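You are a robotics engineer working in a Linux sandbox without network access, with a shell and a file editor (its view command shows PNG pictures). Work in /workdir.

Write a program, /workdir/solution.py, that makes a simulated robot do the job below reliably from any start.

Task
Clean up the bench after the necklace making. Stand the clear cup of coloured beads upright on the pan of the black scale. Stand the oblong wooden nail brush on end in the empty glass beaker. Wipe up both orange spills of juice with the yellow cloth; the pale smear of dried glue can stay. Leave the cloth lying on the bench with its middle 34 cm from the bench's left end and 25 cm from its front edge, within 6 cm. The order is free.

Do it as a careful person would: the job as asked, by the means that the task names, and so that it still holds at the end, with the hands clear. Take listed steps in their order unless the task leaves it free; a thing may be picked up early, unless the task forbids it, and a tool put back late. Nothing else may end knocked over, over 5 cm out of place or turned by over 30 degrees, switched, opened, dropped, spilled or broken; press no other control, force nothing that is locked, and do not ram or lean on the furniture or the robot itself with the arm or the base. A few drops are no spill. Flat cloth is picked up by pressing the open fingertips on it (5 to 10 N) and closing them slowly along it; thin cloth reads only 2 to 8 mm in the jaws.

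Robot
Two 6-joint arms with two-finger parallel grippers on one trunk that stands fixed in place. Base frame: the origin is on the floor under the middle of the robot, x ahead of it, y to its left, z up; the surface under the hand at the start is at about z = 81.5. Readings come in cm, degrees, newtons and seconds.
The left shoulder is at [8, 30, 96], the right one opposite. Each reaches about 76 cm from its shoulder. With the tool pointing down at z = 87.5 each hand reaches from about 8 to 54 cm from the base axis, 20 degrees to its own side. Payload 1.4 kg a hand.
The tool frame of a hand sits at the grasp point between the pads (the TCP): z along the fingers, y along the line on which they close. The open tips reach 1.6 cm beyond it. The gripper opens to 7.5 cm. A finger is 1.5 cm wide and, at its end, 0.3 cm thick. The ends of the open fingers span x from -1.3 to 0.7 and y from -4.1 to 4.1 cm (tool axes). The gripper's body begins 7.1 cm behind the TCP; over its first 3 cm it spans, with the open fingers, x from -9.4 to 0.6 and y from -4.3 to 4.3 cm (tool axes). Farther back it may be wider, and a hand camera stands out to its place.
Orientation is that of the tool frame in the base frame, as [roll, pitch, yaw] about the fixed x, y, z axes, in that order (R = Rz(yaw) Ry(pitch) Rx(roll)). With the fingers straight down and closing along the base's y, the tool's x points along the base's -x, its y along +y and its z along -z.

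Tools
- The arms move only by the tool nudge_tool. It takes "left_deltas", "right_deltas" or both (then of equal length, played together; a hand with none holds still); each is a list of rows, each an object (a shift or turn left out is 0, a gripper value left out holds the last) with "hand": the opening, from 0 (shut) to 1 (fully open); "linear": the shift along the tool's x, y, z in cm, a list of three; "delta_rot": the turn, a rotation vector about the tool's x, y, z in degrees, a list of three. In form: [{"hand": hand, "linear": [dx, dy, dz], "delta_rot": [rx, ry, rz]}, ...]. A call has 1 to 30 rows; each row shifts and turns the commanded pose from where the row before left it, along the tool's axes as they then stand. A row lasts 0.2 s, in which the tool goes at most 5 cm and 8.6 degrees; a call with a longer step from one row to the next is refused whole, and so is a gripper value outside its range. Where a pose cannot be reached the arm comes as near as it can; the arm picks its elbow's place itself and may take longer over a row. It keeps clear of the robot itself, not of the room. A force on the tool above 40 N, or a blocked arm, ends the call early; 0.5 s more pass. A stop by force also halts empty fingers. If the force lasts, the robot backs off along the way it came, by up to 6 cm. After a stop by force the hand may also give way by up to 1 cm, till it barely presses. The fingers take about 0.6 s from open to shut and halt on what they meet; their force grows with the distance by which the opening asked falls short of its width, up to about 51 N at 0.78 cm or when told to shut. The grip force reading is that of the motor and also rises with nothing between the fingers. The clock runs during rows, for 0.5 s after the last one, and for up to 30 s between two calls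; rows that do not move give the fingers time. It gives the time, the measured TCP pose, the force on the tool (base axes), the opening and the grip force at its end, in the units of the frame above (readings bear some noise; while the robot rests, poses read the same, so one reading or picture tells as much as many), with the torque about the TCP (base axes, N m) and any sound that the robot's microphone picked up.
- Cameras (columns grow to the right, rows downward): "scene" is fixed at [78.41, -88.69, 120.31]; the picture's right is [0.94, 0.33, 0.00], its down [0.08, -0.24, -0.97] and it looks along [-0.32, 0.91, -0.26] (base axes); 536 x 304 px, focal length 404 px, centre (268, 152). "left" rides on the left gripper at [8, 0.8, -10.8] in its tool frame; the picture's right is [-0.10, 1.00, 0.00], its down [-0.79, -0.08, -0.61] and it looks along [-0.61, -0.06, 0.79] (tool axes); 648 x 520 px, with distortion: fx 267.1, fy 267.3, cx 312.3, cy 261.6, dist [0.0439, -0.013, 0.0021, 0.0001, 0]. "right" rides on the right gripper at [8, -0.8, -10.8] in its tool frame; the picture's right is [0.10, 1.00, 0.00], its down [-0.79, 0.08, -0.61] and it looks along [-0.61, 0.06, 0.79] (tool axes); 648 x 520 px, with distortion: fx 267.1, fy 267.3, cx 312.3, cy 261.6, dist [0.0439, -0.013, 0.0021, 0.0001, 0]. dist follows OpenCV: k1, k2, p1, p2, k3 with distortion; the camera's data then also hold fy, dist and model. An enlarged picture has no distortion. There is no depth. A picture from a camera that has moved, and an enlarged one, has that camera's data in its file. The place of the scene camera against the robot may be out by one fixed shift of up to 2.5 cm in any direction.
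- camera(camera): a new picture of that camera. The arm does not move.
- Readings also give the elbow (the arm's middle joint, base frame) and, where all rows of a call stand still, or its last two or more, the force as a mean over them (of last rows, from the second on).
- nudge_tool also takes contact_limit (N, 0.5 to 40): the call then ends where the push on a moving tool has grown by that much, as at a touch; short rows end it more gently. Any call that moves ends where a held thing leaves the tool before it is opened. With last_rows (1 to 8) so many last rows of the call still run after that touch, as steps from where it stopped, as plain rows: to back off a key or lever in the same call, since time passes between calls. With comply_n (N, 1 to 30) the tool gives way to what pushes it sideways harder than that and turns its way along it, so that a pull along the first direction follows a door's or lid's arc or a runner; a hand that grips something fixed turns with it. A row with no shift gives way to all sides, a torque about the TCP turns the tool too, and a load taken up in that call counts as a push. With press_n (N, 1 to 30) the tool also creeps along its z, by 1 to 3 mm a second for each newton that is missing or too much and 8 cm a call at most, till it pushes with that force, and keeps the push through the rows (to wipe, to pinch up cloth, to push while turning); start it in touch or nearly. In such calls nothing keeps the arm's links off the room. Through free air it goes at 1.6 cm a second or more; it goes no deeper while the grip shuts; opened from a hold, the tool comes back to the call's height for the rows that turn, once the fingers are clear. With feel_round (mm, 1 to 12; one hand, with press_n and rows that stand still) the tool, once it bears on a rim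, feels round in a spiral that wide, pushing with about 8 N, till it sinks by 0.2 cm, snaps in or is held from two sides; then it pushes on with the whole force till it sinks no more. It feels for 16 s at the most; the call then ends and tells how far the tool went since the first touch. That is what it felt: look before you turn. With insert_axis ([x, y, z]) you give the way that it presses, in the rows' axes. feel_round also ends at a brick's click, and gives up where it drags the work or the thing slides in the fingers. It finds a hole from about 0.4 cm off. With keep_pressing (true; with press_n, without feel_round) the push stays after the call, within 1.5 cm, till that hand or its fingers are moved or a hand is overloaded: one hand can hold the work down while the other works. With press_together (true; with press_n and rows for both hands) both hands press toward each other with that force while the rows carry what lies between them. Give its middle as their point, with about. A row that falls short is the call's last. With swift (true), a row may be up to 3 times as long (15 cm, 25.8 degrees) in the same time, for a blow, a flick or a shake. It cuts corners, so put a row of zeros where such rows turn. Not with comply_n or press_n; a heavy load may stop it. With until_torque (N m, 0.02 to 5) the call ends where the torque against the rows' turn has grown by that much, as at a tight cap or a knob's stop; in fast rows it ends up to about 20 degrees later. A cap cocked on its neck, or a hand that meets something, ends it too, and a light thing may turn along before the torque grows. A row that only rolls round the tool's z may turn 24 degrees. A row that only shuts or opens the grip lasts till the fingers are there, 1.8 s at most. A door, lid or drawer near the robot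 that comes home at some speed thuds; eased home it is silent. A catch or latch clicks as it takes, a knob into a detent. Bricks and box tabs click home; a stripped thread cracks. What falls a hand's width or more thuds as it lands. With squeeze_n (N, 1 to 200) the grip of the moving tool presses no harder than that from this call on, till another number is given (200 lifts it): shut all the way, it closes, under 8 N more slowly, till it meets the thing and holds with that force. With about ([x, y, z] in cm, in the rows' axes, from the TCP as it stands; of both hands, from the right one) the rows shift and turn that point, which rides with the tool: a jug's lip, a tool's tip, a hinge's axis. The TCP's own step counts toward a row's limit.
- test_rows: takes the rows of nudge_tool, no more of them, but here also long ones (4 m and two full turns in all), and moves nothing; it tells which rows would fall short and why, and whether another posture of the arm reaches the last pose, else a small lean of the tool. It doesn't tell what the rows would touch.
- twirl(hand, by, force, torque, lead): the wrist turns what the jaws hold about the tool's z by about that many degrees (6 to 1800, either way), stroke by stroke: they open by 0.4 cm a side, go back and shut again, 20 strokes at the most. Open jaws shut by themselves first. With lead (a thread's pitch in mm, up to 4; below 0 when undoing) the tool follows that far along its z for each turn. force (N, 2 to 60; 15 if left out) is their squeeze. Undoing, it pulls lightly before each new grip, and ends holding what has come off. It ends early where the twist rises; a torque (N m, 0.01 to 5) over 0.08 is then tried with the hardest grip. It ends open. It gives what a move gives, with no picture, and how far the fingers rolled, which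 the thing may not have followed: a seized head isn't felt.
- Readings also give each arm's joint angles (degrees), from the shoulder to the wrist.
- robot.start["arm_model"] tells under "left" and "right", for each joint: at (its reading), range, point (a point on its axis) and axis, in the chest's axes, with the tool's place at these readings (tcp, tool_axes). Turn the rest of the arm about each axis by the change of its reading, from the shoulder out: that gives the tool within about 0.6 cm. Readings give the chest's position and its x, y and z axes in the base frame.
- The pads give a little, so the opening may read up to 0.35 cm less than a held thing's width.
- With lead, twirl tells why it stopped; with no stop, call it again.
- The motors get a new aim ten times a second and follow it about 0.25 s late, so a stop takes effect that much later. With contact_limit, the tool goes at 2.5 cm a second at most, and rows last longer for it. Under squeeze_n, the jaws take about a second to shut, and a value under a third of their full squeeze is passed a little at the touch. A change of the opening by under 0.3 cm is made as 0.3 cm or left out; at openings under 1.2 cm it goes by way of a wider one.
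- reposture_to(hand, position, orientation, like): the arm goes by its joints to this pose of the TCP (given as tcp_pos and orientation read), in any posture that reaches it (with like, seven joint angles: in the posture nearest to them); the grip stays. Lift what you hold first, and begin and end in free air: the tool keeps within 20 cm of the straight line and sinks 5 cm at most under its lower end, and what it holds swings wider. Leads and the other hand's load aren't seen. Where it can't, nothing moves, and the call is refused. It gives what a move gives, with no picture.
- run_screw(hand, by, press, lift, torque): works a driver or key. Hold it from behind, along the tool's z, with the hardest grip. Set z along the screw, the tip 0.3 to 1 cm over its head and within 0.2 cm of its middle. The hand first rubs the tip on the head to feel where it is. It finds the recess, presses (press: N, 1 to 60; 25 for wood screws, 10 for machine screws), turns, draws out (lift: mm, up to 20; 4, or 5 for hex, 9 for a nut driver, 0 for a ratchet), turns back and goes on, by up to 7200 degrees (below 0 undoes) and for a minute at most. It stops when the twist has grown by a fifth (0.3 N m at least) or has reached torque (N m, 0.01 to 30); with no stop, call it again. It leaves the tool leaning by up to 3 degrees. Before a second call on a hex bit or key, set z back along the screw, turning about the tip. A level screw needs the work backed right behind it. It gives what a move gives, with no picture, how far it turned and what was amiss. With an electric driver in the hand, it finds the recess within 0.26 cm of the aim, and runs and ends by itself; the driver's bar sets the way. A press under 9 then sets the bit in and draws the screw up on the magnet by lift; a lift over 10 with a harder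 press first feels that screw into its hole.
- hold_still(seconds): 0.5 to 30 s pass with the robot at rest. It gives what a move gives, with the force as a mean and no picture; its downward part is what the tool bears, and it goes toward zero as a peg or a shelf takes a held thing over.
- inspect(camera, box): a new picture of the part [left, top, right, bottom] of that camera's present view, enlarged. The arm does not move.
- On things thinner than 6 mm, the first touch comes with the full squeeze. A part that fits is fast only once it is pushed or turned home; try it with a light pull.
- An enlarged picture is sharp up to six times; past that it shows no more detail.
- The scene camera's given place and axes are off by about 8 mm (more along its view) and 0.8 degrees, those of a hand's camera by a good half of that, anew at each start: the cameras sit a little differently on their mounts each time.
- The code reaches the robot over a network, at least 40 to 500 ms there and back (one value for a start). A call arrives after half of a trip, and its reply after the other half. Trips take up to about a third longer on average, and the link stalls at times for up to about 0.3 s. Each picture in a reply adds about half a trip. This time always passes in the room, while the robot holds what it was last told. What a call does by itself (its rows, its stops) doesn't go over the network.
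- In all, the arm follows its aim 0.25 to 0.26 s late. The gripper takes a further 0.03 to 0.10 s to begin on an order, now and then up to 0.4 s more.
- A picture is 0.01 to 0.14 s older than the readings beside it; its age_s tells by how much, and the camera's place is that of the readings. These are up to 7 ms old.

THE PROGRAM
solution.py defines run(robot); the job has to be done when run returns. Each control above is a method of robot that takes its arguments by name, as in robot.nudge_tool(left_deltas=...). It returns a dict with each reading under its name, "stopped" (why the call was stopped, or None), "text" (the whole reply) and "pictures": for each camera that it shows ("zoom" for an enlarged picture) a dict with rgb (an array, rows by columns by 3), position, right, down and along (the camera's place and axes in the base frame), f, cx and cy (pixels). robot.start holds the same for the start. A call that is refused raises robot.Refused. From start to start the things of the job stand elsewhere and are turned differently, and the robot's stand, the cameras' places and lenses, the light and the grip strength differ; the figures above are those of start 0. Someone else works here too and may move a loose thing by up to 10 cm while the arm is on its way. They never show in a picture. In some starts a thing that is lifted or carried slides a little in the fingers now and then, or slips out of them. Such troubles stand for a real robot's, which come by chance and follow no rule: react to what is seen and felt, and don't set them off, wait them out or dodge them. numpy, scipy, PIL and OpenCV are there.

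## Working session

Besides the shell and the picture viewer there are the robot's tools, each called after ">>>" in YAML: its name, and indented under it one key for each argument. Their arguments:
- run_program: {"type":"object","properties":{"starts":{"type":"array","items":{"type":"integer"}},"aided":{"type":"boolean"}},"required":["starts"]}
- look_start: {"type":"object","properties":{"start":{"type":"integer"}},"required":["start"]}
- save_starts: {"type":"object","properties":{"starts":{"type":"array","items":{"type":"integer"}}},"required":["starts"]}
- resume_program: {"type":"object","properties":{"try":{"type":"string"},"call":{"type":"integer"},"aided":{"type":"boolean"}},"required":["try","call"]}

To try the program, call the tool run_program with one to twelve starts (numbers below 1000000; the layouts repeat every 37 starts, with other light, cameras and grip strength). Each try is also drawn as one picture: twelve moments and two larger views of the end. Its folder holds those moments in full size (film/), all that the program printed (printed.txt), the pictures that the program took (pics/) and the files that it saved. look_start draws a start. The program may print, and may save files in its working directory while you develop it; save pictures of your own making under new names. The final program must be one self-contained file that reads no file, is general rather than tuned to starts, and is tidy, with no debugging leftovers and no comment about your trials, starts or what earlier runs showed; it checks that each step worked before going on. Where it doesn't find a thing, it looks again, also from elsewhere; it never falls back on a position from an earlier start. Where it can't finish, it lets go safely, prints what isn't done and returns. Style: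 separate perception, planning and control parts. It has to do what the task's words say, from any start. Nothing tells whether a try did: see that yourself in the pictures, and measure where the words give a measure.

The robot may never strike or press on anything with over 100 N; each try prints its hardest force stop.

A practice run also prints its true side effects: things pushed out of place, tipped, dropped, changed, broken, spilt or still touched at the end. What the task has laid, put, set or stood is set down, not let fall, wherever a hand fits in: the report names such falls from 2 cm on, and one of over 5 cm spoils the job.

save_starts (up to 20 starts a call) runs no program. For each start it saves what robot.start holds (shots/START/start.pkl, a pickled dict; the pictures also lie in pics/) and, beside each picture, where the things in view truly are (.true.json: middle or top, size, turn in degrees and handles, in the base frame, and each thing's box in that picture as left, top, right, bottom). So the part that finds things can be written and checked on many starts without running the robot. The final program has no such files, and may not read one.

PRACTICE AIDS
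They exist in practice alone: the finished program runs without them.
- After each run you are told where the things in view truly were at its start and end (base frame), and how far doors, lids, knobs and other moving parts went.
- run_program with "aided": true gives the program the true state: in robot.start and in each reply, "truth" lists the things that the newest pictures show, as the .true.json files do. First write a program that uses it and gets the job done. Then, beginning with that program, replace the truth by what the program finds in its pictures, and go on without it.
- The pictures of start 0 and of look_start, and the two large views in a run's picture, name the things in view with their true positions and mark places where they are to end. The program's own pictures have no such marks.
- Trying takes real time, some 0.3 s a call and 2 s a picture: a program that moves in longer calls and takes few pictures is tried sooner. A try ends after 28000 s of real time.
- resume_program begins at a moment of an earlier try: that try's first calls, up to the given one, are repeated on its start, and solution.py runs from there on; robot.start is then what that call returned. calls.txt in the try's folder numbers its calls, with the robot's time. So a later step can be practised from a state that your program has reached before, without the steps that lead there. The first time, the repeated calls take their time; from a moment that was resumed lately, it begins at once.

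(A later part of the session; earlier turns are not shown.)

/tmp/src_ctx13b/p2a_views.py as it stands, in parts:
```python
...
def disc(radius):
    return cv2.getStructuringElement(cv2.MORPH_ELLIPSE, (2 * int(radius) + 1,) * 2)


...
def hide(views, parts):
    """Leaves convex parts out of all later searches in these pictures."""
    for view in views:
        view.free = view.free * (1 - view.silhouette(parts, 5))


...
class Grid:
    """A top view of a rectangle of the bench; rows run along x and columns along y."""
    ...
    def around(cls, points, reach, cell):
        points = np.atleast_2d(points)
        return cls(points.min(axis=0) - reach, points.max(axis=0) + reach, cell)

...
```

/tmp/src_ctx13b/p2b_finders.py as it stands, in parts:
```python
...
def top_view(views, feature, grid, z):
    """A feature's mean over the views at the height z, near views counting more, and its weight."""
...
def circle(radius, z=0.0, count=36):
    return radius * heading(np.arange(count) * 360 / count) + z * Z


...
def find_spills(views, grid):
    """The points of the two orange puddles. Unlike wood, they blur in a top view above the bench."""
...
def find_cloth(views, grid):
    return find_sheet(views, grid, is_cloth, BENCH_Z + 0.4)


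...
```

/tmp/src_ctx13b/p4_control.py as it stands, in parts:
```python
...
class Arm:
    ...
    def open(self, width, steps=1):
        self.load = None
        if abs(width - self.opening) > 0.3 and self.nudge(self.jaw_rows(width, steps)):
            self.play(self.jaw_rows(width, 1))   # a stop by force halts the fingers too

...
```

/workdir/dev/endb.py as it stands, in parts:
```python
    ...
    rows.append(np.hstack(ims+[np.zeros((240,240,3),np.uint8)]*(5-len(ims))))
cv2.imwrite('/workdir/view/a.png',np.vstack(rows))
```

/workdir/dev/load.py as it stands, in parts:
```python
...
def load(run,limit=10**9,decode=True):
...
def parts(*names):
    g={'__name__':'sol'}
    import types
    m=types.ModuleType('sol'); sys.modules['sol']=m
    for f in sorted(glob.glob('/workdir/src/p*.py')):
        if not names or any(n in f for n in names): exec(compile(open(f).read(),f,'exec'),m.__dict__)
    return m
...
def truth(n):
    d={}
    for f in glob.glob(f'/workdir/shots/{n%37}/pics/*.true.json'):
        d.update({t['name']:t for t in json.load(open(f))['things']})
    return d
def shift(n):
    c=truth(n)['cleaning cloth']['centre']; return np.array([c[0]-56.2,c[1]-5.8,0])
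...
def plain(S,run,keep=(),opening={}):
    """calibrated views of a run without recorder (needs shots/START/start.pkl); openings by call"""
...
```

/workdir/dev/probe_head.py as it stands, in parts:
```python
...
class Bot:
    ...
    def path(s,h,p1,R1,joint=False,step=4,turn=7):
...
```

```bash
cd /workdir && cat > dev/damp0.py <<'EOF'
"""cache the last juice look of final-build runs"""
import sys; sys.path.insert(0,'/workdir/dev')
from load import *
S=parts('p1','p2','p3'); os.makedirs('/tmp/damp',exist_ok=True)
for d in sorted(glob.glob('/workdir/runs/06[125]_start*'))[int(sys.argv[1])::2]:
    run=d.split('/')[-1]; n=int(run.split('start')[1])
    c=[int(l.split()[0]) for l in open(d+'/calls.txt') if 'camera' in l][-17]
    M,V=plain(S,run,keep=(c,)); views=[v for s in V for v in V[s][:8]]; v=[x for s in V for x in V[s] if x.call==c][0]
    t=truth(n); sh=shift(n)
    spills=S.find_spills(views,S.Grid((20+sh[0],-62),(58,40+sh[1]),S.CLOTH_CELL))
    cloth=S.find_cloth([v],S.Grid.around(np.array([45,6,81.5])+sh,30,S.CLOTH_CELL))
    S.hide([v],[np.array([*t['lab beaker']['centre'][:2],91])+np.concatenate([S.circle(3.5,z) for z in (.6,-9.5)])] if 'lab beaker' in t else [])
    pickle.dump((v,spills,cloth),open(f'/tmp/damp/{n}.pkl','wb'))
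    print(n,len(spills)*.09,end='; ',flush=True)
EOF
(python3 dev/damp0.py 0 > /tmp/d0.txt 2>&1 &) ; python3 dev/damp0.py 1 > /tmp/d1.txt 2>&1; sleep 15; tail -c 700 /tmp/d0.txt; echo; tail -c 700 /tmp/d1.txt; ls /tmp/damp | wc -l
```

```text
200012 37.98; 200014 37.26; 200016 37.71; 200018 36.99; 200020 37.44; 200022 35.19; 200024 37.08; 200026 36.449999999999996; 200028 37.89; 200030 37.98; 200032 37.89; 200034 39.059999999999995; 200036 35.28; 200038 37.26; 200040 37.8; 200042 35.19; 200044 38.43; 200046 38.07; 
200013 38.07; 200015 38.16; 200017 37.71; 200019 36.9; 200021 34.199999999999996; 200023 38.339999999999996; 200025 37.8; 200027 36.269999999999996; 200029 37.53; 200031 35.91; 200033 36.629999999999995; 200035 37.26; 200037 35.73; 200039 38.879999999999995; 200041 37.26; 200043 35.1; 200045 38.43; 200047 37.71; 36
```

```bash
cd /workdir && cat > dev/damp1.py <<'EOF'
import sys; sys.path.insert(0,'/workdir/dev')
from load import *
S=parts('p1','p2','p3'); ims=[]; out=[]
def damp(view,grid,cloth,spills):
    points=grid.points(S.BENCH_Z)
    _,weight=S.top_view([view],S.is_juice,grid,S.BENCH_Z)
    tint,_=S.top_view([view],S.warmth,grid,S.BENCH_Z)
    bare=(weight>0.05)&(S.cKDTree(cloth).query(points,distance_upper_bound=1.2)[0]>1.2)
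    tint-=np.median(tint[bare])
    light=S.top_view([view],lambda v:v.balanced.mean(axis=-1),grid,S.BENCH_Z)[0]
    light=cv2.GaussianBlur(light*(bare&(tint<0.045)),(0,0),0.2/grid.cell)
    dark=cv2.morphologyEx(light,cv2.MORPH_BLACKHAT,S.disc(1.6/grid.cell))/np.median(light[bare])
    near=S.cKDTree(spills).query(points)[0]<1.0
    ok=cv2.erode((bare&(tint<0.045)).astype(np.uint8),S.disc(0.5/grid.cell))>0
    return dark,near&ok
for f in sorted(glob.glob('/tmp/damp/*.pkl')):
    v,spills,cloth=pickle.load(open(f,'rb'))
    grid=S.Grid(spills.min(axis=0)-4,spills.max(axis=0)+4,S.JUICE_CELL)
    dark,ok=damp(v,grid,cloth,spills); m=(dark>0.03)&ok
    rgb=np.stack([S.top_view([v],lambda v:v.balanced[...,k],grid,S.BENCH_Z)[0] for k in (2,1,0)],-1)
    rgb=((rgb/np.median(rgb.reshape(-1,3),0)-1)*400+170).clip(0,255).astype(np.uint8)
    rgb=cv2.resize(rgb[::-1,::-1],(240,130)); mm=cv2.resize(m[::-1,::-1].astype(np.uint8),(240,130),interpolation=0)
    cv2.drawContours(rgb,cv2.findContours(mm,cv2.RETR_LIST,cv2.CHAIN_APPROX_NONE)[0],-1,(0,0,255),1)
    cv2.putText(rgb,f'{f[-7:-4]} {m.sum()*.0225:.1f}',(4,124),0,.45,(255,0,0),1); ims.append(rgb)
cv2.imwrite('/workdir/view/a.png',np.vstack([np.hstack(ims[i:i+6]) for i in range(0,len(ims),6)]))
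EOF
python3 dev/damp1.py
```

```text
(no output)
```

View /workdir/view/a.png

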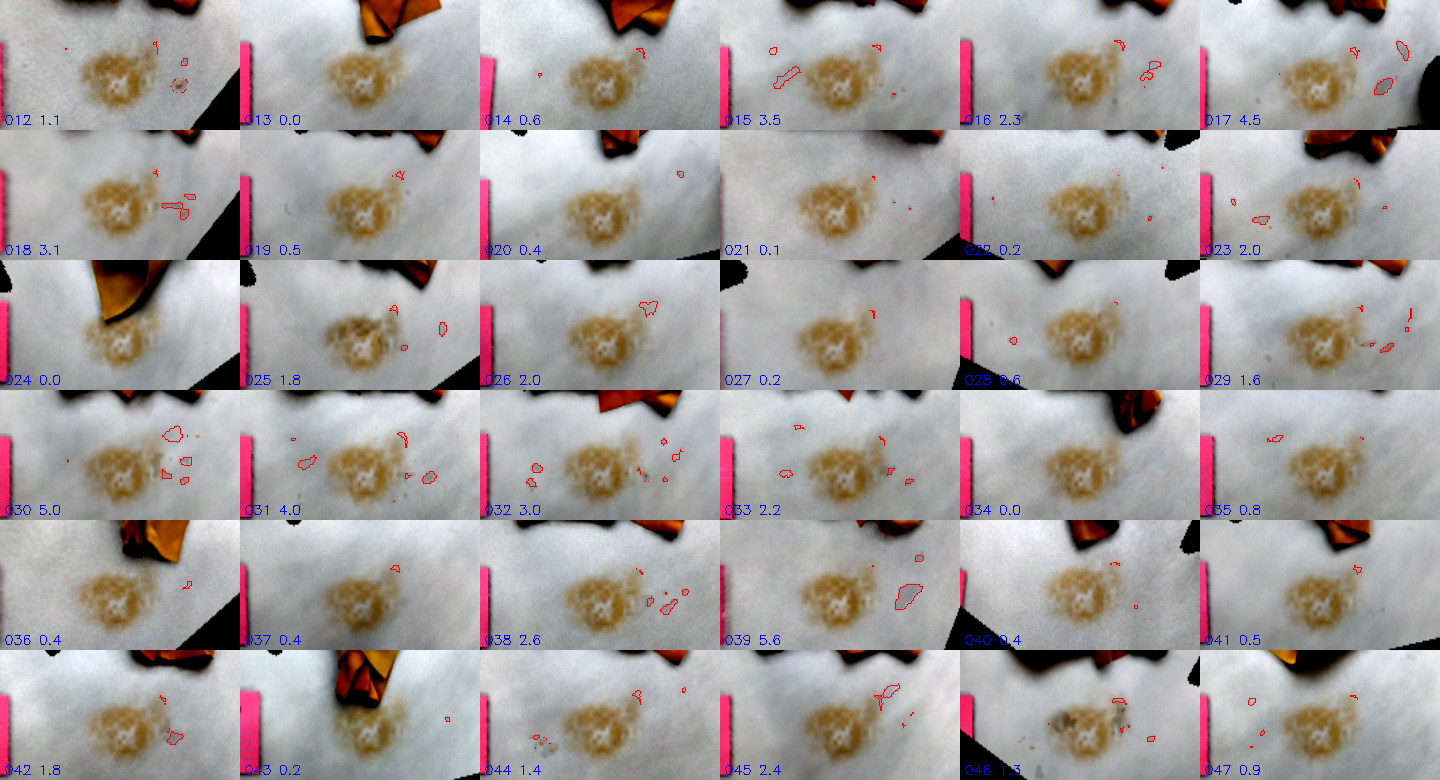

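```bash
cd /workdir; cmp solution.py /tmp/solution_065.py && echo same; wc -l src/*; cat src/p5_job.py
```

```text
same
   208 src/p1_geometry.py
   201 src/p2a_views.py
   526 src/p2b_finders.py
   598 src/p3_planning.py
   209 src/p4_control.py
   457 src/p5_job.py
  2199 total


# ======================================================================================
# The job
# ======================================================================================

PARKED = np.array([-50, 5, 89, 84, 90, -30.0])
SURVEY = np.array([PARKED, [-15, 0, 94, 84, 90, 0], [20, 0, 94, 84, 90, 0], [50, 5, 89, 84, 90, 20],
                   [45, 22, 66, 76, 90, 0], [10, 20, 70, 80, 90, 0], [-12, 25, 65, 80, 90, 0],
                   [-28, 20, 70, 80, 90, 30]])
SURVEY_SWINGS = (0, 12, -12)   # each new survey looks from other places than the last
ATTEMPTS = 8
SEARCH_REACH = 16.0


class Moved(Trouble):
    """A thing was found in a new place, so the step needs a new plan."""


class Job:
    def __init__(self, robot):
        link = Link(robot)
        self.arms = {side: Arm(link, side) for side in SIDES}
        self.models = [arm.model for arm in self.arms.values()]
        self.eyes = {}
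        self.tries = Counter()
        self.scene = Scene()

    def unfinished(self):
        """What is still to do, in order, each with the step that does it."""
        scene = self.scene
        steps = [("the cup is not on the scale", scene.cup_is_on_pan(), self.cup_to_scale),
                 ("the brush is not in the beaker", scene.brush_in_beaker, self.brush_to_beaker),
                 ("the juice is not wiped up", scene.juice_is_gone(), self.wipe),
                 ("the cloth is not in its place", scene.cloth_is_in_place(), self.lay_cloth),
                 ("the job card is not back in its place", scene.card_is_in_place(), self.tidy_card)]
        return {name: step for name, done, step in steps if not done}

    def next_step(self):
        return next((step for step in self.unfinished().values() if self.tries[step] < ATTEMPTS), None)

    def attempt(self, step):
        """Runs a step. Returns whether the scene is still known well enough to go on."""
        self.tries[step] += 1
        try:
            step()
        except Moved as news:
            print(f"Planning anew: {news}.")
        except (Trouble, ValueError) as trouble:
            print(f"Looking again: {trouble}.")
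            return False
        return True

    def work(self):
        """Does what is unfinished, with a new survey after each failure and one at the end."""
        while any(self.attempt(self.survey) for _ in SURVEY_SWINGS) and self.next_step():
            while self.next_step() and self.attempt(self.next_step()):
                pass

    # ---- moving about

    def use(self, side):
        """The arm of this side, with the other one out of its way."""
        self.arms[SIDES[side == SIDES[0]]].travel(PARKED, self.scene.obstacles())
        return self.arms[side]

    def withdraw(self):
        """Puts back what a hand still holds, lifts both hands clear and swings them aside."""
        for arm in self.arms.values():
            if arm.has_load():
                self.put_back(arm)
            elif arm.opening < 3:
                arm.open(3)
            if clearance(arm.model, arm.joints[None], arm.opening, [ANYTHING_ON_BENCH]).min() < 2:
                arm.rise(9)
            arm.travel(PARKED, [ANYTHING_ON_BENCH, *self.scene.obstacles()])
            arm.open(FULL_OPENING)

    # ---- looking

    def tour(self, arm):
        """Pictures of the bench from high above. The first ones also calibrate the arm."""
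        views, swing = [], SURVEY_SWINGS[(self.tries[self.survey] - 1) % len(SURVEY_SWINGS)]
        for posture in SURVEY + swing * np.eye(6)[0]:
            arm.travel(posture, [ANYTHING_ON_BENCH])
            views.append(arm.look())
        arm.travel(PARKED, [ANYTHING_ON_BENCH])
        if arm.side not in self.eyes:
            for calibrate in (calibrate_joints, calibrate_mount, calibrate_colour):
                calibrate(arm.model, views)
            self.eyes[arm.side] = views[0]
        return views

    def survey(self):
        self.withdraw()
        self.perceive([view for arm in self.arms.values() for view in self.tour(arm)])

    def perceive(self, views):
        """Finds everything on the bench. What is not seen keeps its last known place."""
        scene = self.scene
        if scene.corner is None:
            scene.corner = find_bench(views, Grid((8, -70), (85, 85), 0.4))
        if scene.corner is None:
            raise Trouble("the bench's edges were not seen")
        front, left, _ = scene.corner
        grid = Grid((front - 1, -62), (82, left + 1), CLOTH_CELL)
        scene.bare = cKDTree(grid.points(0)[top_view(views, is_bench, grid, BENCH_Z)[0] > 0.6][:, :2])
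        for name in ("scale", "cup", "cloth", "card"):
            self.seek(name, views, grid)
        nearby = [] if scene.beaker is None else [Grid.around(scene.beaker, SEARCH_REACH, 0.3)]
        for area in [*nearby, grid]:
            if self.seek("beaker", views, area):
                break
        self.perceive_wood(views, grid)
        if scene.spills is None:
            scene.spills = find_spills(views, Grid((front, -62), (58, left), CLOTH_CELL))
        scene.card_home = scene.card_home or scene.card

    def perceive_wood(self, views, grid):
        """Finds the brush and the stamp. Both are wooden, so each is hidden once it is known."""
        scene = self.scene
        if scene.brush is not None and scene.beaker is not None:
            grid = Grid.around(np.array([scene.brush.p, scene.beaker]), SEARCH_REACH + 4, 0.3)
        scene.brush_in_beaker = scene.beaker is not None and shows_wood_in(views, scene.beaker)
        scene.stamp = scene.stamp and find_stamp(views, Grid.around(scene.stamp.p, 4, 0.3))
        hide(views, scene.stamp_parts())
        fade_juice(views, scene.spills)
        finder = find_lying_brush if scene.stamp is None else find_brush
        scene.brush = None if scene.brush_in_beaker else finder(views, grid)
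        hide(views, scene.brush_parts())
        front, left, _ = scene.corner
        scene.stamp = scene.stamp or find_stamp(views, Grid((front, -32), (70, left), 0.3))
        hide(views, scene.stamp_parts())

    def find_brush_again(self, views, grid):
        hide(views, self.scene.stamp_parts())
        fade_juice(views, self.scene.spills)
        if stands(self.scene.brush):
            return find_standing_brush(views, grid)
        return find_lying_brush(views, grid, self.scene.brush)

    def find_standing_cup(self, views, grid):
        """The cup's foot, on the scale or on the bench."""
        scale = self.scene.scale
        if scale is not None:
            cup = find_cup(views, grid, BENCH_Z + SCALE_HEIGHT)
            half = np.array([SCALE_LENGTH, SCALE_WIDTH]) / 2
            if cup is not None and (np.abs(scale.local(cup)[:2]) < half).all():
                return cup
        return find_cup(views, grid)

    def seek(self, name, views, grid):
        """Whether the pictures show a thing; if so, the scene takes its new place."""
        finders = {"scale": find_scale, "cup": self.find_standing_cup, "brush": self.find_brush_again,
                   "cloth": find_cloth, "beaker": partial(find_beaker, cup=self.scene.cup),
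                   "card": find_card}
        found = finders[name](views, grid)
        if found is not None:
            setattr(self.scene, name, found)
        return found is not None

    def require(self, *names):
        for name in names:
            if getattr(self.scene, name) is None:
                raise Trouble(f"no {name} found")

    def place_of(self, name):
        self.require(name)
        thing = getattr(self.scene, name)
        return thing.p if isinstance(thing, Pose) else np.reshape(thing, (-1, 3)).mean(axis=0)

    def spot(self, name, view):
        """Finds a thing round its last known place in one picture. Returns how far it has moved."""
        before = self.place_of(name)
        if not self.seek(name, [view], Grid.around(before, SEARCH_REACH, 0.2)):
            raise Trouble(f"the {name} is out of sight")
        return level_distance(self.place_of(name), before)

    def look_down_on(self, points):
        side, pose = plan_look(self.eyes.values(), points, self.scene.obstacles())
        arm = self.use(side)
        arm.open(FULL_OPENING)
        arm.travel(pose, self.scene.obstacles())
        return arm.look()

    # ---- taking and setting down

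    def close_in(self, arm, name, plan):
        """Brings the open hand to a grasp, looking at the thing on the way and following it."""
        grasp = plan.pick
        arm.open(plan.opening)
        arm.travel(standoff(grasp, plan.approach), self.scene.obstacles())
        for back in (plan.approach, APPROACH / 2):
            arm.settle(standoff(grasp, back), within=0.4)
            moved = self.spot(name, arm.look())
            axes = grasp.times(plan.held).R
            if name == "brush":
                ends = grasp_frame(self.scene.brush, [0, 1]).R
                axes = ends[np.argmax(ends[:, :, 1] @ axes[:, 1])]
            seen = Pose(self.place_of(name), axes).times(plan.held.inverse())
            if moved > 2.0 or np.linalg.norm(grasp.turn_to(seen)) > 12:
                arm.glide(standoff(grasp, plan.approach))
                raise Moved(f"the {name} has moved")
            grasp = seen
        arm.settle(grasp)
        return grasp

    def take(self, name, plan, points, force, widths):
        """Grips a thing and checks by the opening that it is between the fingers."""
        arm = self.use(plan.side)
        home = self.close_in(arm, name, plan)
        arm.grip(force)
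        if not widths[0] < arm.opening < widths[1]:
            arm.open(plan.opening)
            raise Trouble(f"the fingers did not shut on the {name}")
        arm.load = Load(name, points, plan.held, home, arm.opening, min(plan.opening, arm.opening + 2))
        return arm

    def hover(self, arm, place):
        """Carries the load till the tool is just above a pose."""
        goal = place.shifted(arm.load.hover * Z)
        arm.carry(goal, self.scene.obstacles(arm.load.name))
        arm.settle(goal, within=0.3)

    def set_down(self, arm):
        """Lowers the hovering load till it bears on what is under it, lets go and draws back."""
        arm.glide(arm.tool.shifted(-(arm.load.hover + 0.5) * Z), speed=CREEP)
        arm.open(arm.load.release, steps=4)
        arm.glide(standoff(arm.tool, APPROACH))

    def put_back(self, arm):
        """Sets the load down where it was taken or, if no way leads there, right under the hand."""
        try:
            self.hover(arm, arm.load.home)
        except Trouble:
            if not arm.has_load():
                raise
            lowest = arm.tool.apply(arm.carried)[:, 2].min()
            arm.glide(arm.tool.shifted((BENCH_Z + arm.load.hover - lowest) * Z))
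        self.set_down(arm)

    # ---- the cup

    def cup_to_scale(self):
        scene = self.scene
        self.require("cup", "scale")
        plan = plan_cup(self.models, scene)
        arm = self.take("cup", plan, CUP_POINTS, 15, (0.15, 1.2))
        self.hover(arm, plan.place)
        view = arm.look()
        foot = view.tool.times(plan.held).p
        seen = find_cup([view], Grid.around(foot, 8, 0.2), foot[2])
        if seen is None or level_distance(seen, foot) > 2.5:
            raise Trouble("the cup does not hang in the hand as it should")
        if not scale_is_at(view, scene.scale):
            raise Trouble("the scale is not under the cup")
        self.set_down(arm)
        scene.cup = plan.place.times(plan.held).p
        self.spot("cup", arm.look())
        if not scene.cup_is_on_pan():
            raise Trouble("the cup is not on the pan")

    # ---- the brush

    def take_brush(self, plan):
        return self.take("brush", plan, BRUSH_POINTS, 50, (BRUSH_WIDTH - 1.2, BRUSH_WIDTH + 0.6))

    def turn_brush(self):
        """Lays the brush down anew, so that it can be taken by one end."""
        plan = plan_brush_turn(self.models, self.scene)
        arm = self.take_brush(plan)
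        self.hover(arm, plan.place)
        self.set_down(arm)
        self.scene.brush = plan.place.times(plan.held)
        self.spot("brush", arm.look())

    def brush_to_beaker(self):
        scene = self.scene
        self.require("brush", "beaker")
        plan = plan_brush(self.models, scene)
        if plan is None:
            self.turn_brush()
            plan = plan_brush(self.models, scene)
        if plan is None:
            raise Moved("the brush still lies awkwardly")
        arm = self.take_brush(plan)
        wood = arm.load.home.times(plan.held).local(scene.brush.apply(BRUSH_WOOD))
        arm.glide(arm.tool.shifted(4 * Z))
        self.check_brush(arm, wood)
        self.lower_into_beaker(arm, self.bring_over_beaker(arm, wood))
        scene.brush = None
        scene.brush_in_beaker = shows_wood_in([arm.look()], scene.beaker)
        if not scene.brush_in_beaker:
            raise Trouble("the brush does not show in the beaker")

    def check_brush(self, arm, wood):
        """Measures how the brush sits in the hand now. Returns the picture, with the brush blanked."""
        view = arm.look()
        seen = find_held_brush(view, arm.load.held, wood)
        if seen is None:
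            raise Trouble("the brush does not sit in the hand as it should")
        arm.load.held = seen
        hide([view], [view.tool.times(seen).apply(BRUSH_BODY)])
        return view

    def bring_over_beaker(self, arm, wood):
        """Carries the brush till it hangs over the beaker's middle. Returns the pose to lower it to."""
        scene, load = self.scene, arm.load
        for _ in range(ATTEMPTS):
            yaw, lean, score = plan_insertion(arm.model, scene, load.held)
            if score < -0.4:
                raise Trouble("the beaker is out of this hand's reach")
            surroundings = Prism(upright(scene.beaker), scene.beaker[2], BEAKER_RADIUS + 10)
            arm.travel(peek_at_beaker(arm.model, scene.beaker, yaw, lean, load.held),
                       scene.obstacles("brush") + [surroundings], CARRY)
            held = load.held
            moved = self.spot("beaker", self.check_brush(arm, wood))
            if moved > 1.5 or np.linalg.norm(held.turn_to(load.held)) > 8:
                continue
            held = load.held
            place = hanging_in_beaker(scene.beaker, yaw, lean, held)
            arm.glide(hover_over_beaker(place, held, BRUSH_LENGTH + 1.5), speed=CARRY)
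            arm.settle(hover_over_beaker(place, held))
            view = self.check_brush(arm, wood)
            lower_ends = [pose.apply(-BRUSH_LENGTH / 2 * X) for pose in (held, load.held)]
            if beaker_is_at(view, scene.beaker) and np.linalg.norm(np.subtract(*lower_ends)) < 0.7:
                load.held = held
                return place
        raise Trouble("the brush does not come to rest over the beaker")

    def lower_into_beaker(self, arm, place):
        held = arm.load.held
        try:
            for height in (BRUSH_LENGTH - 3.5, 1.5):
                arm.settle(hover_over_beaker(place, held, height), within=0.3)
            arm.glide(place, speed=CREEP)
        except Trouble:
            if arm.has_load():
                arm.glide(hover_over_beaker(place, held, BRUSH_LENGTH + 2))
            raise
        arm.open(BRUSH_RELEASE)
        arm.draw_back(8, 5)

    # ---- the cloth

    def inspect_cloth(self, *close_ups):
        """Finds where the cloth lies and what is left of the juice."""
        scene = self.scene
        middle = self.place_of("cloth")
        views = [self.look_down_on(np.concatenate([scene.cloth[::40], middle + circle(15, count=24)]))]
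        if scene.spills is not None:
            margin = np.concatenate([scene.spills[::20] + step for step in circle(4, count=4)])
            if views[0].sees(margin).min() < 0.5:
                views.append(self.look_down_on(margin))
        around = Grid.around(middle, SEARCH_REACH + 14, CLOTH_CELL)
        if not self.seek("cloth", [*views, *close_ups], around):
            raise Trouble("the cloth is out of sight")
        if scene.spills is not None:
            view = views[-1]
            grid = Grid(scene.spills.min(axis=0) - 4, scene.spills.max(axis=0) + 4, JUICE_CELL)
            cloth = find_cloth([view], around)
            hide([view], scene.brush_parts() + scene.stamp_parts() + scene.cup_parts())
            scene.juice = find_juice(view, grid, scene.cloth if cloth is None else cloth, scene.spills,
                                     scene.spills if scene.juice is None else scene.juice)

    def drag_cloth(self, way):
        """Pinches the cloth at the first point of a way, takes it along the rest and lets go."""
        scene = self.scene
        side, (pinch, *poses) = plan_drag(self.models, scene, way)
        arm = self.use(side)
        arm.open(PINCH_OPENING)
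        arm.travel(standoff(pinch, APPROACH), scene.obstacles())
        arm.settle(standoff(pinch, APPROACH / 2), within=0.6)
        view = arm.look()
        around = way[0] + circle(2.0, count=12)
        if sample(is_cloth(view), view.project(around))[view.sees(around) > 0.5].mean() < 0.7:
            arm.glide(standoff(pinch, APPROACH))
            self.inspect_cloth(view)
            raise Moved("the cloth is not under the fingers")
        arm.settle(pinch.shifted(0.8 * Z), within=0.4)
        arm.pinch()
        if arm.opening < 0.12:
            raise Trouble("the fingers did not catch the cloth")
        arm.load = Load("cloth", np.array([1.6 * Z]), upright([0, 0, 0]), pinch.shifted(Z),
                        arm.opening, PINCH_OPENING)
        arm.settle(pinch.shifted(1.2 * Z), within=0.5)
        arm.glide(*poses, speed=WIPE)
        arm.open(PINCH_OPENING)
        arm.glide(standoff(poses[-1], APPROACH))
        scene.cloth = scene.cloth + (scene.cloth_goal() - self.place_of("cloth"))
        self.inspect_cloth()

    def look_at_beaker(self):
        return self.spot("beaker", self.look_down_on(self.scene.beaker + circle(6, count=12)))

    def slide_beaker_aside(self):
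        """Cradles the beaker's foot between the open fingers' edges and slides it off the juice."""
        scene = self.scene
        self.look_at_beaker()
        if scene.beaker_home is None:
            scene.beaker_home = scene.beaker
        plan = plan_push(self.models, scene) if scene.beaker_is_on_juice() else None
        if plan is None:
            return
        side, start, end = plan
        arm = self.use(side)
        arm.open(PUSH_OPENING)
        arm.travel(standoff(start, APPROACH), scene.obstacles())
        arm.settle(standoff(start, APPROACH), within=0.4)
        arm.settle(start, within=0.4)
        arm.glide(end, speed=CREEP)
        clear = end.shifted(2 * unit(start.p - end.p))
        arm.glide(clear, standoff(clear, APPROACH))
        scene.beaker = scene.beaker + end.p - start.p - 1.5 * unit(end.p - start.p)
        if self.look_at_beaker() > 1.5:
            raise Moved("the beaker has not slid as planned")

    def wipe(self):
        self.require("spills")
        if self.scene.juice is None:
            self.inspect_cloth()
        if not self.scene.juice_is_gone():
            if self.scene.beaker_is_on_juice():
                self.slide_beaker_aside()
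            self.drag_cloth(wiping_way(self.scene))

    def lay_cloth(self):
        self.require("cloth")
        self.drag_cloth(laying_way(self.scene))

    # ---- the job card

    def look_at_card(self):
        self.spot("card", self.look_down_on(self.scene.card.p + circle(9, count=12)))

    def tidy_card(self):
        """Slides the card back if the cloth has dragged it along."""
        scene = self.scene
        self.look_at_card()
        if scene.card_is_in_place():
            return
        side, start, end = plan_card_slide(self.models, scene)
        arm = self.use(side)
        arm.open(FULL_OPENING)
        arm.travel(standoff(start, APPROACH), scene.obstacles())
        arm.settle(standoff(start, APPROACH / 2), within=0.6)
        arm.settle(start.shifted(0.8 * Z), within=0.4)
        arm.slide(start, end)
        arm.glide(standoff(end, APPROACH))
        self.look_at_card()


def run(robot):
    job = Job(robot)
    job.work()
    for name in job.unfinished():
        print(f"Not done: {name}.")
```

```bash
cd /workdir; cat dev/damp0.py; echo ------; cat dev/damp1.py; echo ------; cat dev/endg.py; echo -----
```

```text
"""cache the last juice look of final-build runs"""
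import sys; sys.path.insert(0,'/workdir/dev')
from load import *
S=parts('p1','p2','p3'); os.makedirs('/tmp/damp',exist_ok=True)
for d in sorted(glob.glob('/workdir/runs/06[125]_start*'))[int(sys.argv[1])::2]:
    run=d.split('/')[-1]; n=int(run.split('start')[1])
    c=[int(l.split()[0]) for l in open(d+'/calls.txt') if 'camera' in l][-17]
    M,V=plain(S,run,keep=(c,)); views=[v for s in V for v in V[s][:8]]; v=[x for s in V for x in V[s] if x.call==c][0]
    t=truth(n); sh=shift(n)
    spills=S.find_spills(views,S.Grid((20+sh[0],-62),(58,40+sh[1]),S.CLOTH_CELL))
    cloth=S.find_cloth([v],S.Grid.around(np.array([45,6,81.5])+sh,30,S.CLOTH_CELL))
    S.hide([v],[np.array([*t['lab beaker']['centre'][:2],91])+np.concatenate([S.circle(3.5,z) for z in (.6,-9.5)])] if 'lab beaker' in t else [])
    pickle.dump((v,spills,cloth),open(f'/tmp/damp/{n}.pkl','wb'))
    print(n,len(spills)*.09,end='; ',flush=True)
------
import sys; sys.path.insert(0,'/workdir/dev')
from load import *
S=parts('p1','p2','p3'); ims=[]; out=[]
def damp(view,grid,cloth,spills):
    points=grid.points(S.BENCH_Z)
    _,weight=S.top_view([view],S.is_juice,grid,S.BENCH_Z)
    tint,_=S.top_view([view],S.warmth,grid,S.BENCH_Z)
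    bare=(weight>0.05)&(S.cKDTree(cloth).query(points,distance_upper_bound=1.2)[0]>1.2)
    tint-=np.median(tint[bare])
    light=S.top_view([view],lambda v:v.balanced.mean(axis=-1),grid,S.BENCH_Z)[0]
    light=cv2.GaussianBlur(light*(bare&(tint<0.045)),(0,0),0.2/grid.cell)
    dark=cv2.morphologyEx(light,cv2.MORPH_BLACKHAT,S.disc(1.6/grid.cell))/np.median(light[bare])
    near=S.cKDTree(spills).query(points)[0]<1.0
    ok=cv2.erode((bare&(tint<0.045)).astype(np.uint8),S.disc(0.5/grid.cell))>0
    return dark,near&ok
for f in sorted(glob.glob('/tmp/damp/*.pkl')):
    v,spills,cloth=pickle.load(open(f,'rb'))
    grid=S.Grid(spills.min(axis=0)-4,spills.max(axis=0)+4,S.JUICE_CELL)
    dark,ok=damp(v,grid,cloth,spills); m=(dark>0.03)&ok
    rgb=np.stack([S.top_view([v],lambda v:v.balanced[...,k],grid,S.BENCH_Z)[0] for k in (2,1,0)],-1)
    rgb=((rgb/np.median(rgb.reshape(-1,3),0)-1)*400+170).clip(0,255).astype(np.uint8)
    rgb=cv2.resize(rgb[::-1,::-1],(240,130)); mm=cv2.resize(m[::-1,::-1].astype(np.uint8),(240,130),interpolation=0)
    cv2.drawContours(rgb,cv2.findContours(mm,cv2.RETR_LIST,cv2.CHAIN_APPROX_NONE)[0],-1,(0,0,255),1)
    cv2.putText(rgb,f'{f[-7:-4]} {m.sum()*.0225:.1f}',(4,124),0,.45,(255,0,0),1); ims.append(rgb)
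cv2.imwrite('/workdir/view/a.png',np.vstack([np.hstack(ims[i:i+6]) for i in range(0,len(ims),6)]))
------
"""endg.py NNN: final-build runs; the spills' place in the last close look before the end survey"""
import sys,glob,json,cv2,numpy as np
sys.path.insert(0,'/workdir/dev')
from load import shift
def proj(p,P):
    R=np.array([p[k] for k in ('right','down','along')]); L=(P-np.array(p['position']))@R.T
    z=np.maximum(L[...,2],1e-3); x,y=L[...,0]/z,L[...,1]/z; r2=np.minimum(x*x+y*y,3.5); k1,k2,*_=p['dist']; g=1+k1*r2+k2*r2*r2
    return np.stack([x*g*p['f']+p['cx'],y*g*p.get('fy',p['f'])+p['cy']],-1).astype(np.float32)
ims=[]
for d in sorted(glob.glob(f'/workdir/runs/{sys.argv[1]}_start*')):
    n=int(d.split('start')[1]); sh=shift(n)
    files=[f for f in sorted(glob.glob(d+'/pics/*.png')) if '/000_' not in f][-17:]
    xs,ys=np.meshgrid(44-np.arange(280)/14,25-np.arange(476)/14,indexing='ij'); P=np.stack([xs,ys,np.full(xs.shape,81.5)],-1)+sh
    best=None
    for f in files:
        p=json.load(open(f[:-3]+'json')); im=cv2.remap(cv2.imread(f),proj(p,P),None,cv2.INTER_CUBIC).astype(float)
        s=(im[90:230,60:420].max(-1)>110).mean()*3-np.linalg.norm(np.array(p['position'])-np.array([34,8,81.5])-sh)/150
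        if best is None or s>best[0]: best=(s,f,im)
    _,f,im=best
    g=np.median(im[100:260].reshape(-1,3),0); im=(im/g*190).clip(0,255).astype(np.uint8)
    cv2.putText(im,f'{n} {f[-14:-4]}',(4,14),0,.5,(0,0,255),1); ims.append(im)
while len(ims)%3: ims.append(np.zeros_like(ims[0]))
cv2.imwrite('/workdir/view/a.png',np.vstack([np.hstack(ims[i:i+3]) for i in range(0,len(ims),3)]))
-----
```

```bash
cd /workdir; grep -n "def \|^class " src/p3_planning.py | sed -n 1,200p | head -90; grep -n "def find_juice" -A42 src/p2b_finders.py; grep -n "def find_spills" -A25 src/p2b_finders.py
```

```text
8:class Prism:
16:    def distance(self, points):
18:        def from_corner(a, b):
26:def upright(point):
43:class Scene:
61:    def obstacles(self, *ignore):
80:    def brush_parts(self):
86:    def cup_parts(self):
89:    def stamp_parts(self):
96:    def beside_spills(self):
101:    def cloth_goal(self):
104:    def cup_is_on_pan(self):
110:    def juice_is_gone(self):
113:    def beaker_gap(self):
117:    def beaker_is_on_juice(self):
120:    def cloth_is_in_place(self):
124:    def card_turn(self):
128:    def card_is_in_place(self):
133:def hand_spheres(opening):
146:def clearance(model, q, opening, obstacles, load=None):
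160:def comfort(model, poses, opening, obstacles, load=None, gap=1.0):
170:def choices(*options):
175:def joint_line(a, b, step=3.0):
179:def straight_line(model, a, b):
184:def is_clear(model, path, ends, opening, obstacles, load):
194:def plan_route(model, start, goal, opening, obstacles, load=None):
217:def plan_level_route(model, start, goal, opening, obstacles, load):
235:def plan_look(eyes, points, obstacles):
262:class Transfer:
274:def standoff(poses, distance):
280:def approach_comfort(model, poses, opening, obstacles, gap, approach=APPROACH):
289:def rim_grasp(wall, tilt):
301:def plan_cup(models, scene):
341:def stands(brush):
345:def grasp_frame(brush, flips):
353:def end_grasp(tilt):
358:def hanging_in_beaker(beaker, yaw, lean, held):
373:def hover_over_beaker(place, held, height=BRUSH_LENGTH + 0.5):
377:def peek_at_beaker(model, beaker, yaw, lean, held):
384:def plan_insertion(model, scene, held):
397:def end_grasp_options(models, scene, brushes):
416:def plan_brush(models, scene):
425:def plan_brush_turn(models, scene):
463:def plan_push(models, scene):
484:def on_tips(point, axes):
490:def leading_spot(cloth, towards, inset=3.5):
499:def zigzag(juice, ahead, lead, overrun, dwell=0):
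507:def long_stroke(scene):
513:def patch_stroke(scene):
525:def wiping_way(scene):
548:def laying_way(scene):
555:def plan_drag(models, scene, way):
583:def plan_card_slide(models, scene):
512:def find_juice(view, grid, cloth, spills, earlier):
513-    """The points that show juice, and those of `earlier` that the cloth or anything else hides.
514-
515-    Specks that the cloth has smeared about are as pale as the glue, but much smaller.
516-    """
517-    points = grid.points(BENCH_Z)
518-    plain, weight = top_view([view], is_juice, grid, BENCH_Z)
519-    tint, _ = top_view([view], warmth, grid, BENCH_Z)
520-    bare = (weight > 0.05) & (cKDTree(cloth).query(points, distance_upper_bound=1.2)[0] > 1.2)
521-    tint -= np.median(tint[bare])
522-    _, labels, stats, _ = cv2.connectedComponentsWithStats((tint > 0.045).astype(np.uint8))
523-    specks = (tint > 0.08) & (stats[labels, cv2.CC_STAT_AREA] * grid.cell ** 2 < 6)
524-    near = cKDTree(spills).query(points)[0] < 4
525-    hidden = grid.read(bare.astype(np.float32), earlier) < 0.5
526-    return np.concatenate([points[bare & near & (specks | (plain > 0.4))], earlier[hidden]])
475:def find_spills(views, grid):
476-    """The points of the two orange puddles. Unlike wood, they blur in a top view above the bench."""
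477-    low, high = (top_view(views, is_juice, grid, BENCH_Z + z)[0] for z in (0, 2.5))
478-    flat = local_mean(low ** 3 - high ** 3, np.linalg.norm(grid.offsets(5), axis=-1) < 5)
479-    wide = cv2.morphologyEx((low > 0.55).astype(np.uint8), cv2.MORPH_OPEN, disc(1.3 / grid.cell))
480-    spills = sorted((patch for patch in patches(wide, grid) if 7 < len(patch) * grid.cell ** 2 < 45),
481-                    key=lambda patch: -grid.read(flat, patch).mean())
482-    return np.concatenate(spills[:2]) if len(spills) >= 2 else None
483-
484-
485-def find_sheet(views, grid, feature, z):
486-    """The points of the bench that a large flat thing of one colour covers."""
487-    mask = (top_view(views, feature, grid, z)[0] > 0.5).astype(np.uint8)
488-    found = patches(cv2.morphologyEx(mask, cv2.MORPH_CLOSE, disc(0.7 / grid.cell)), grid)
489-    return found[0] if found and len(found[0]) * grid.cell ** 2 > 50 else None
490-
491-
492-def find_cloth(views, grid):
493-    return find_sheet(views, grid, is_cloth, BENCH_Z + 0.4)
494-
495-
496-def find_card(views, grid):
497-    """The pose of the job card, with x along it. None unless it shows from edge to edge."""
498-    points = find_sheet(views, grid, is_card, BENCH_Z)
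499-    if points is None:
500-        return None
```

```bash
cd /workdir; awk '/^# ---- the cloth/,/^# ---- the job card/' src/p3_planning.py | head -220; grep -n "def juice_is_gone" -A22 src/p3_planning.py
```

```text
110:    def juice_is_gone(self):
111-        return self.juice is not None and len(self.juice) * JUICE_CELL ** 2 < LAST_DROPS
112-
113-    def beaker_gap(self):
114-        """From the beaker's wall to the nearest juice."""
115-        return level_distance(self.juice, self.beaker).min() - BEAKER_RADIUS
116-
117-    def beaker_is_on_juice(self):
118-        return self.beaker is not None and self.beaker_gap() < 1.8
119-
120-    def cloth_is_in_place(self):
121-        return (self.cloth is not None
122-                and level_distance(self.cloth.mean(axis=0), self.cloth_goal()) < CLOTH_TOLERANCE)
123-
124-    def card_turn(self):
125-        """The turn that would square the card with the way it lay at first."""
126-        return (self.card.turn_to(self.card_home)[2] + 90) % 180 - 90
127-
128-    def card_is_in_place(self):
129-        return self.card is None or (level_distance(self.card.p, self.card_home.p) < CARD_SHIFT
130-                                     and abs(self.card_turn()) < CARD_TURN)
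131-
132-
```

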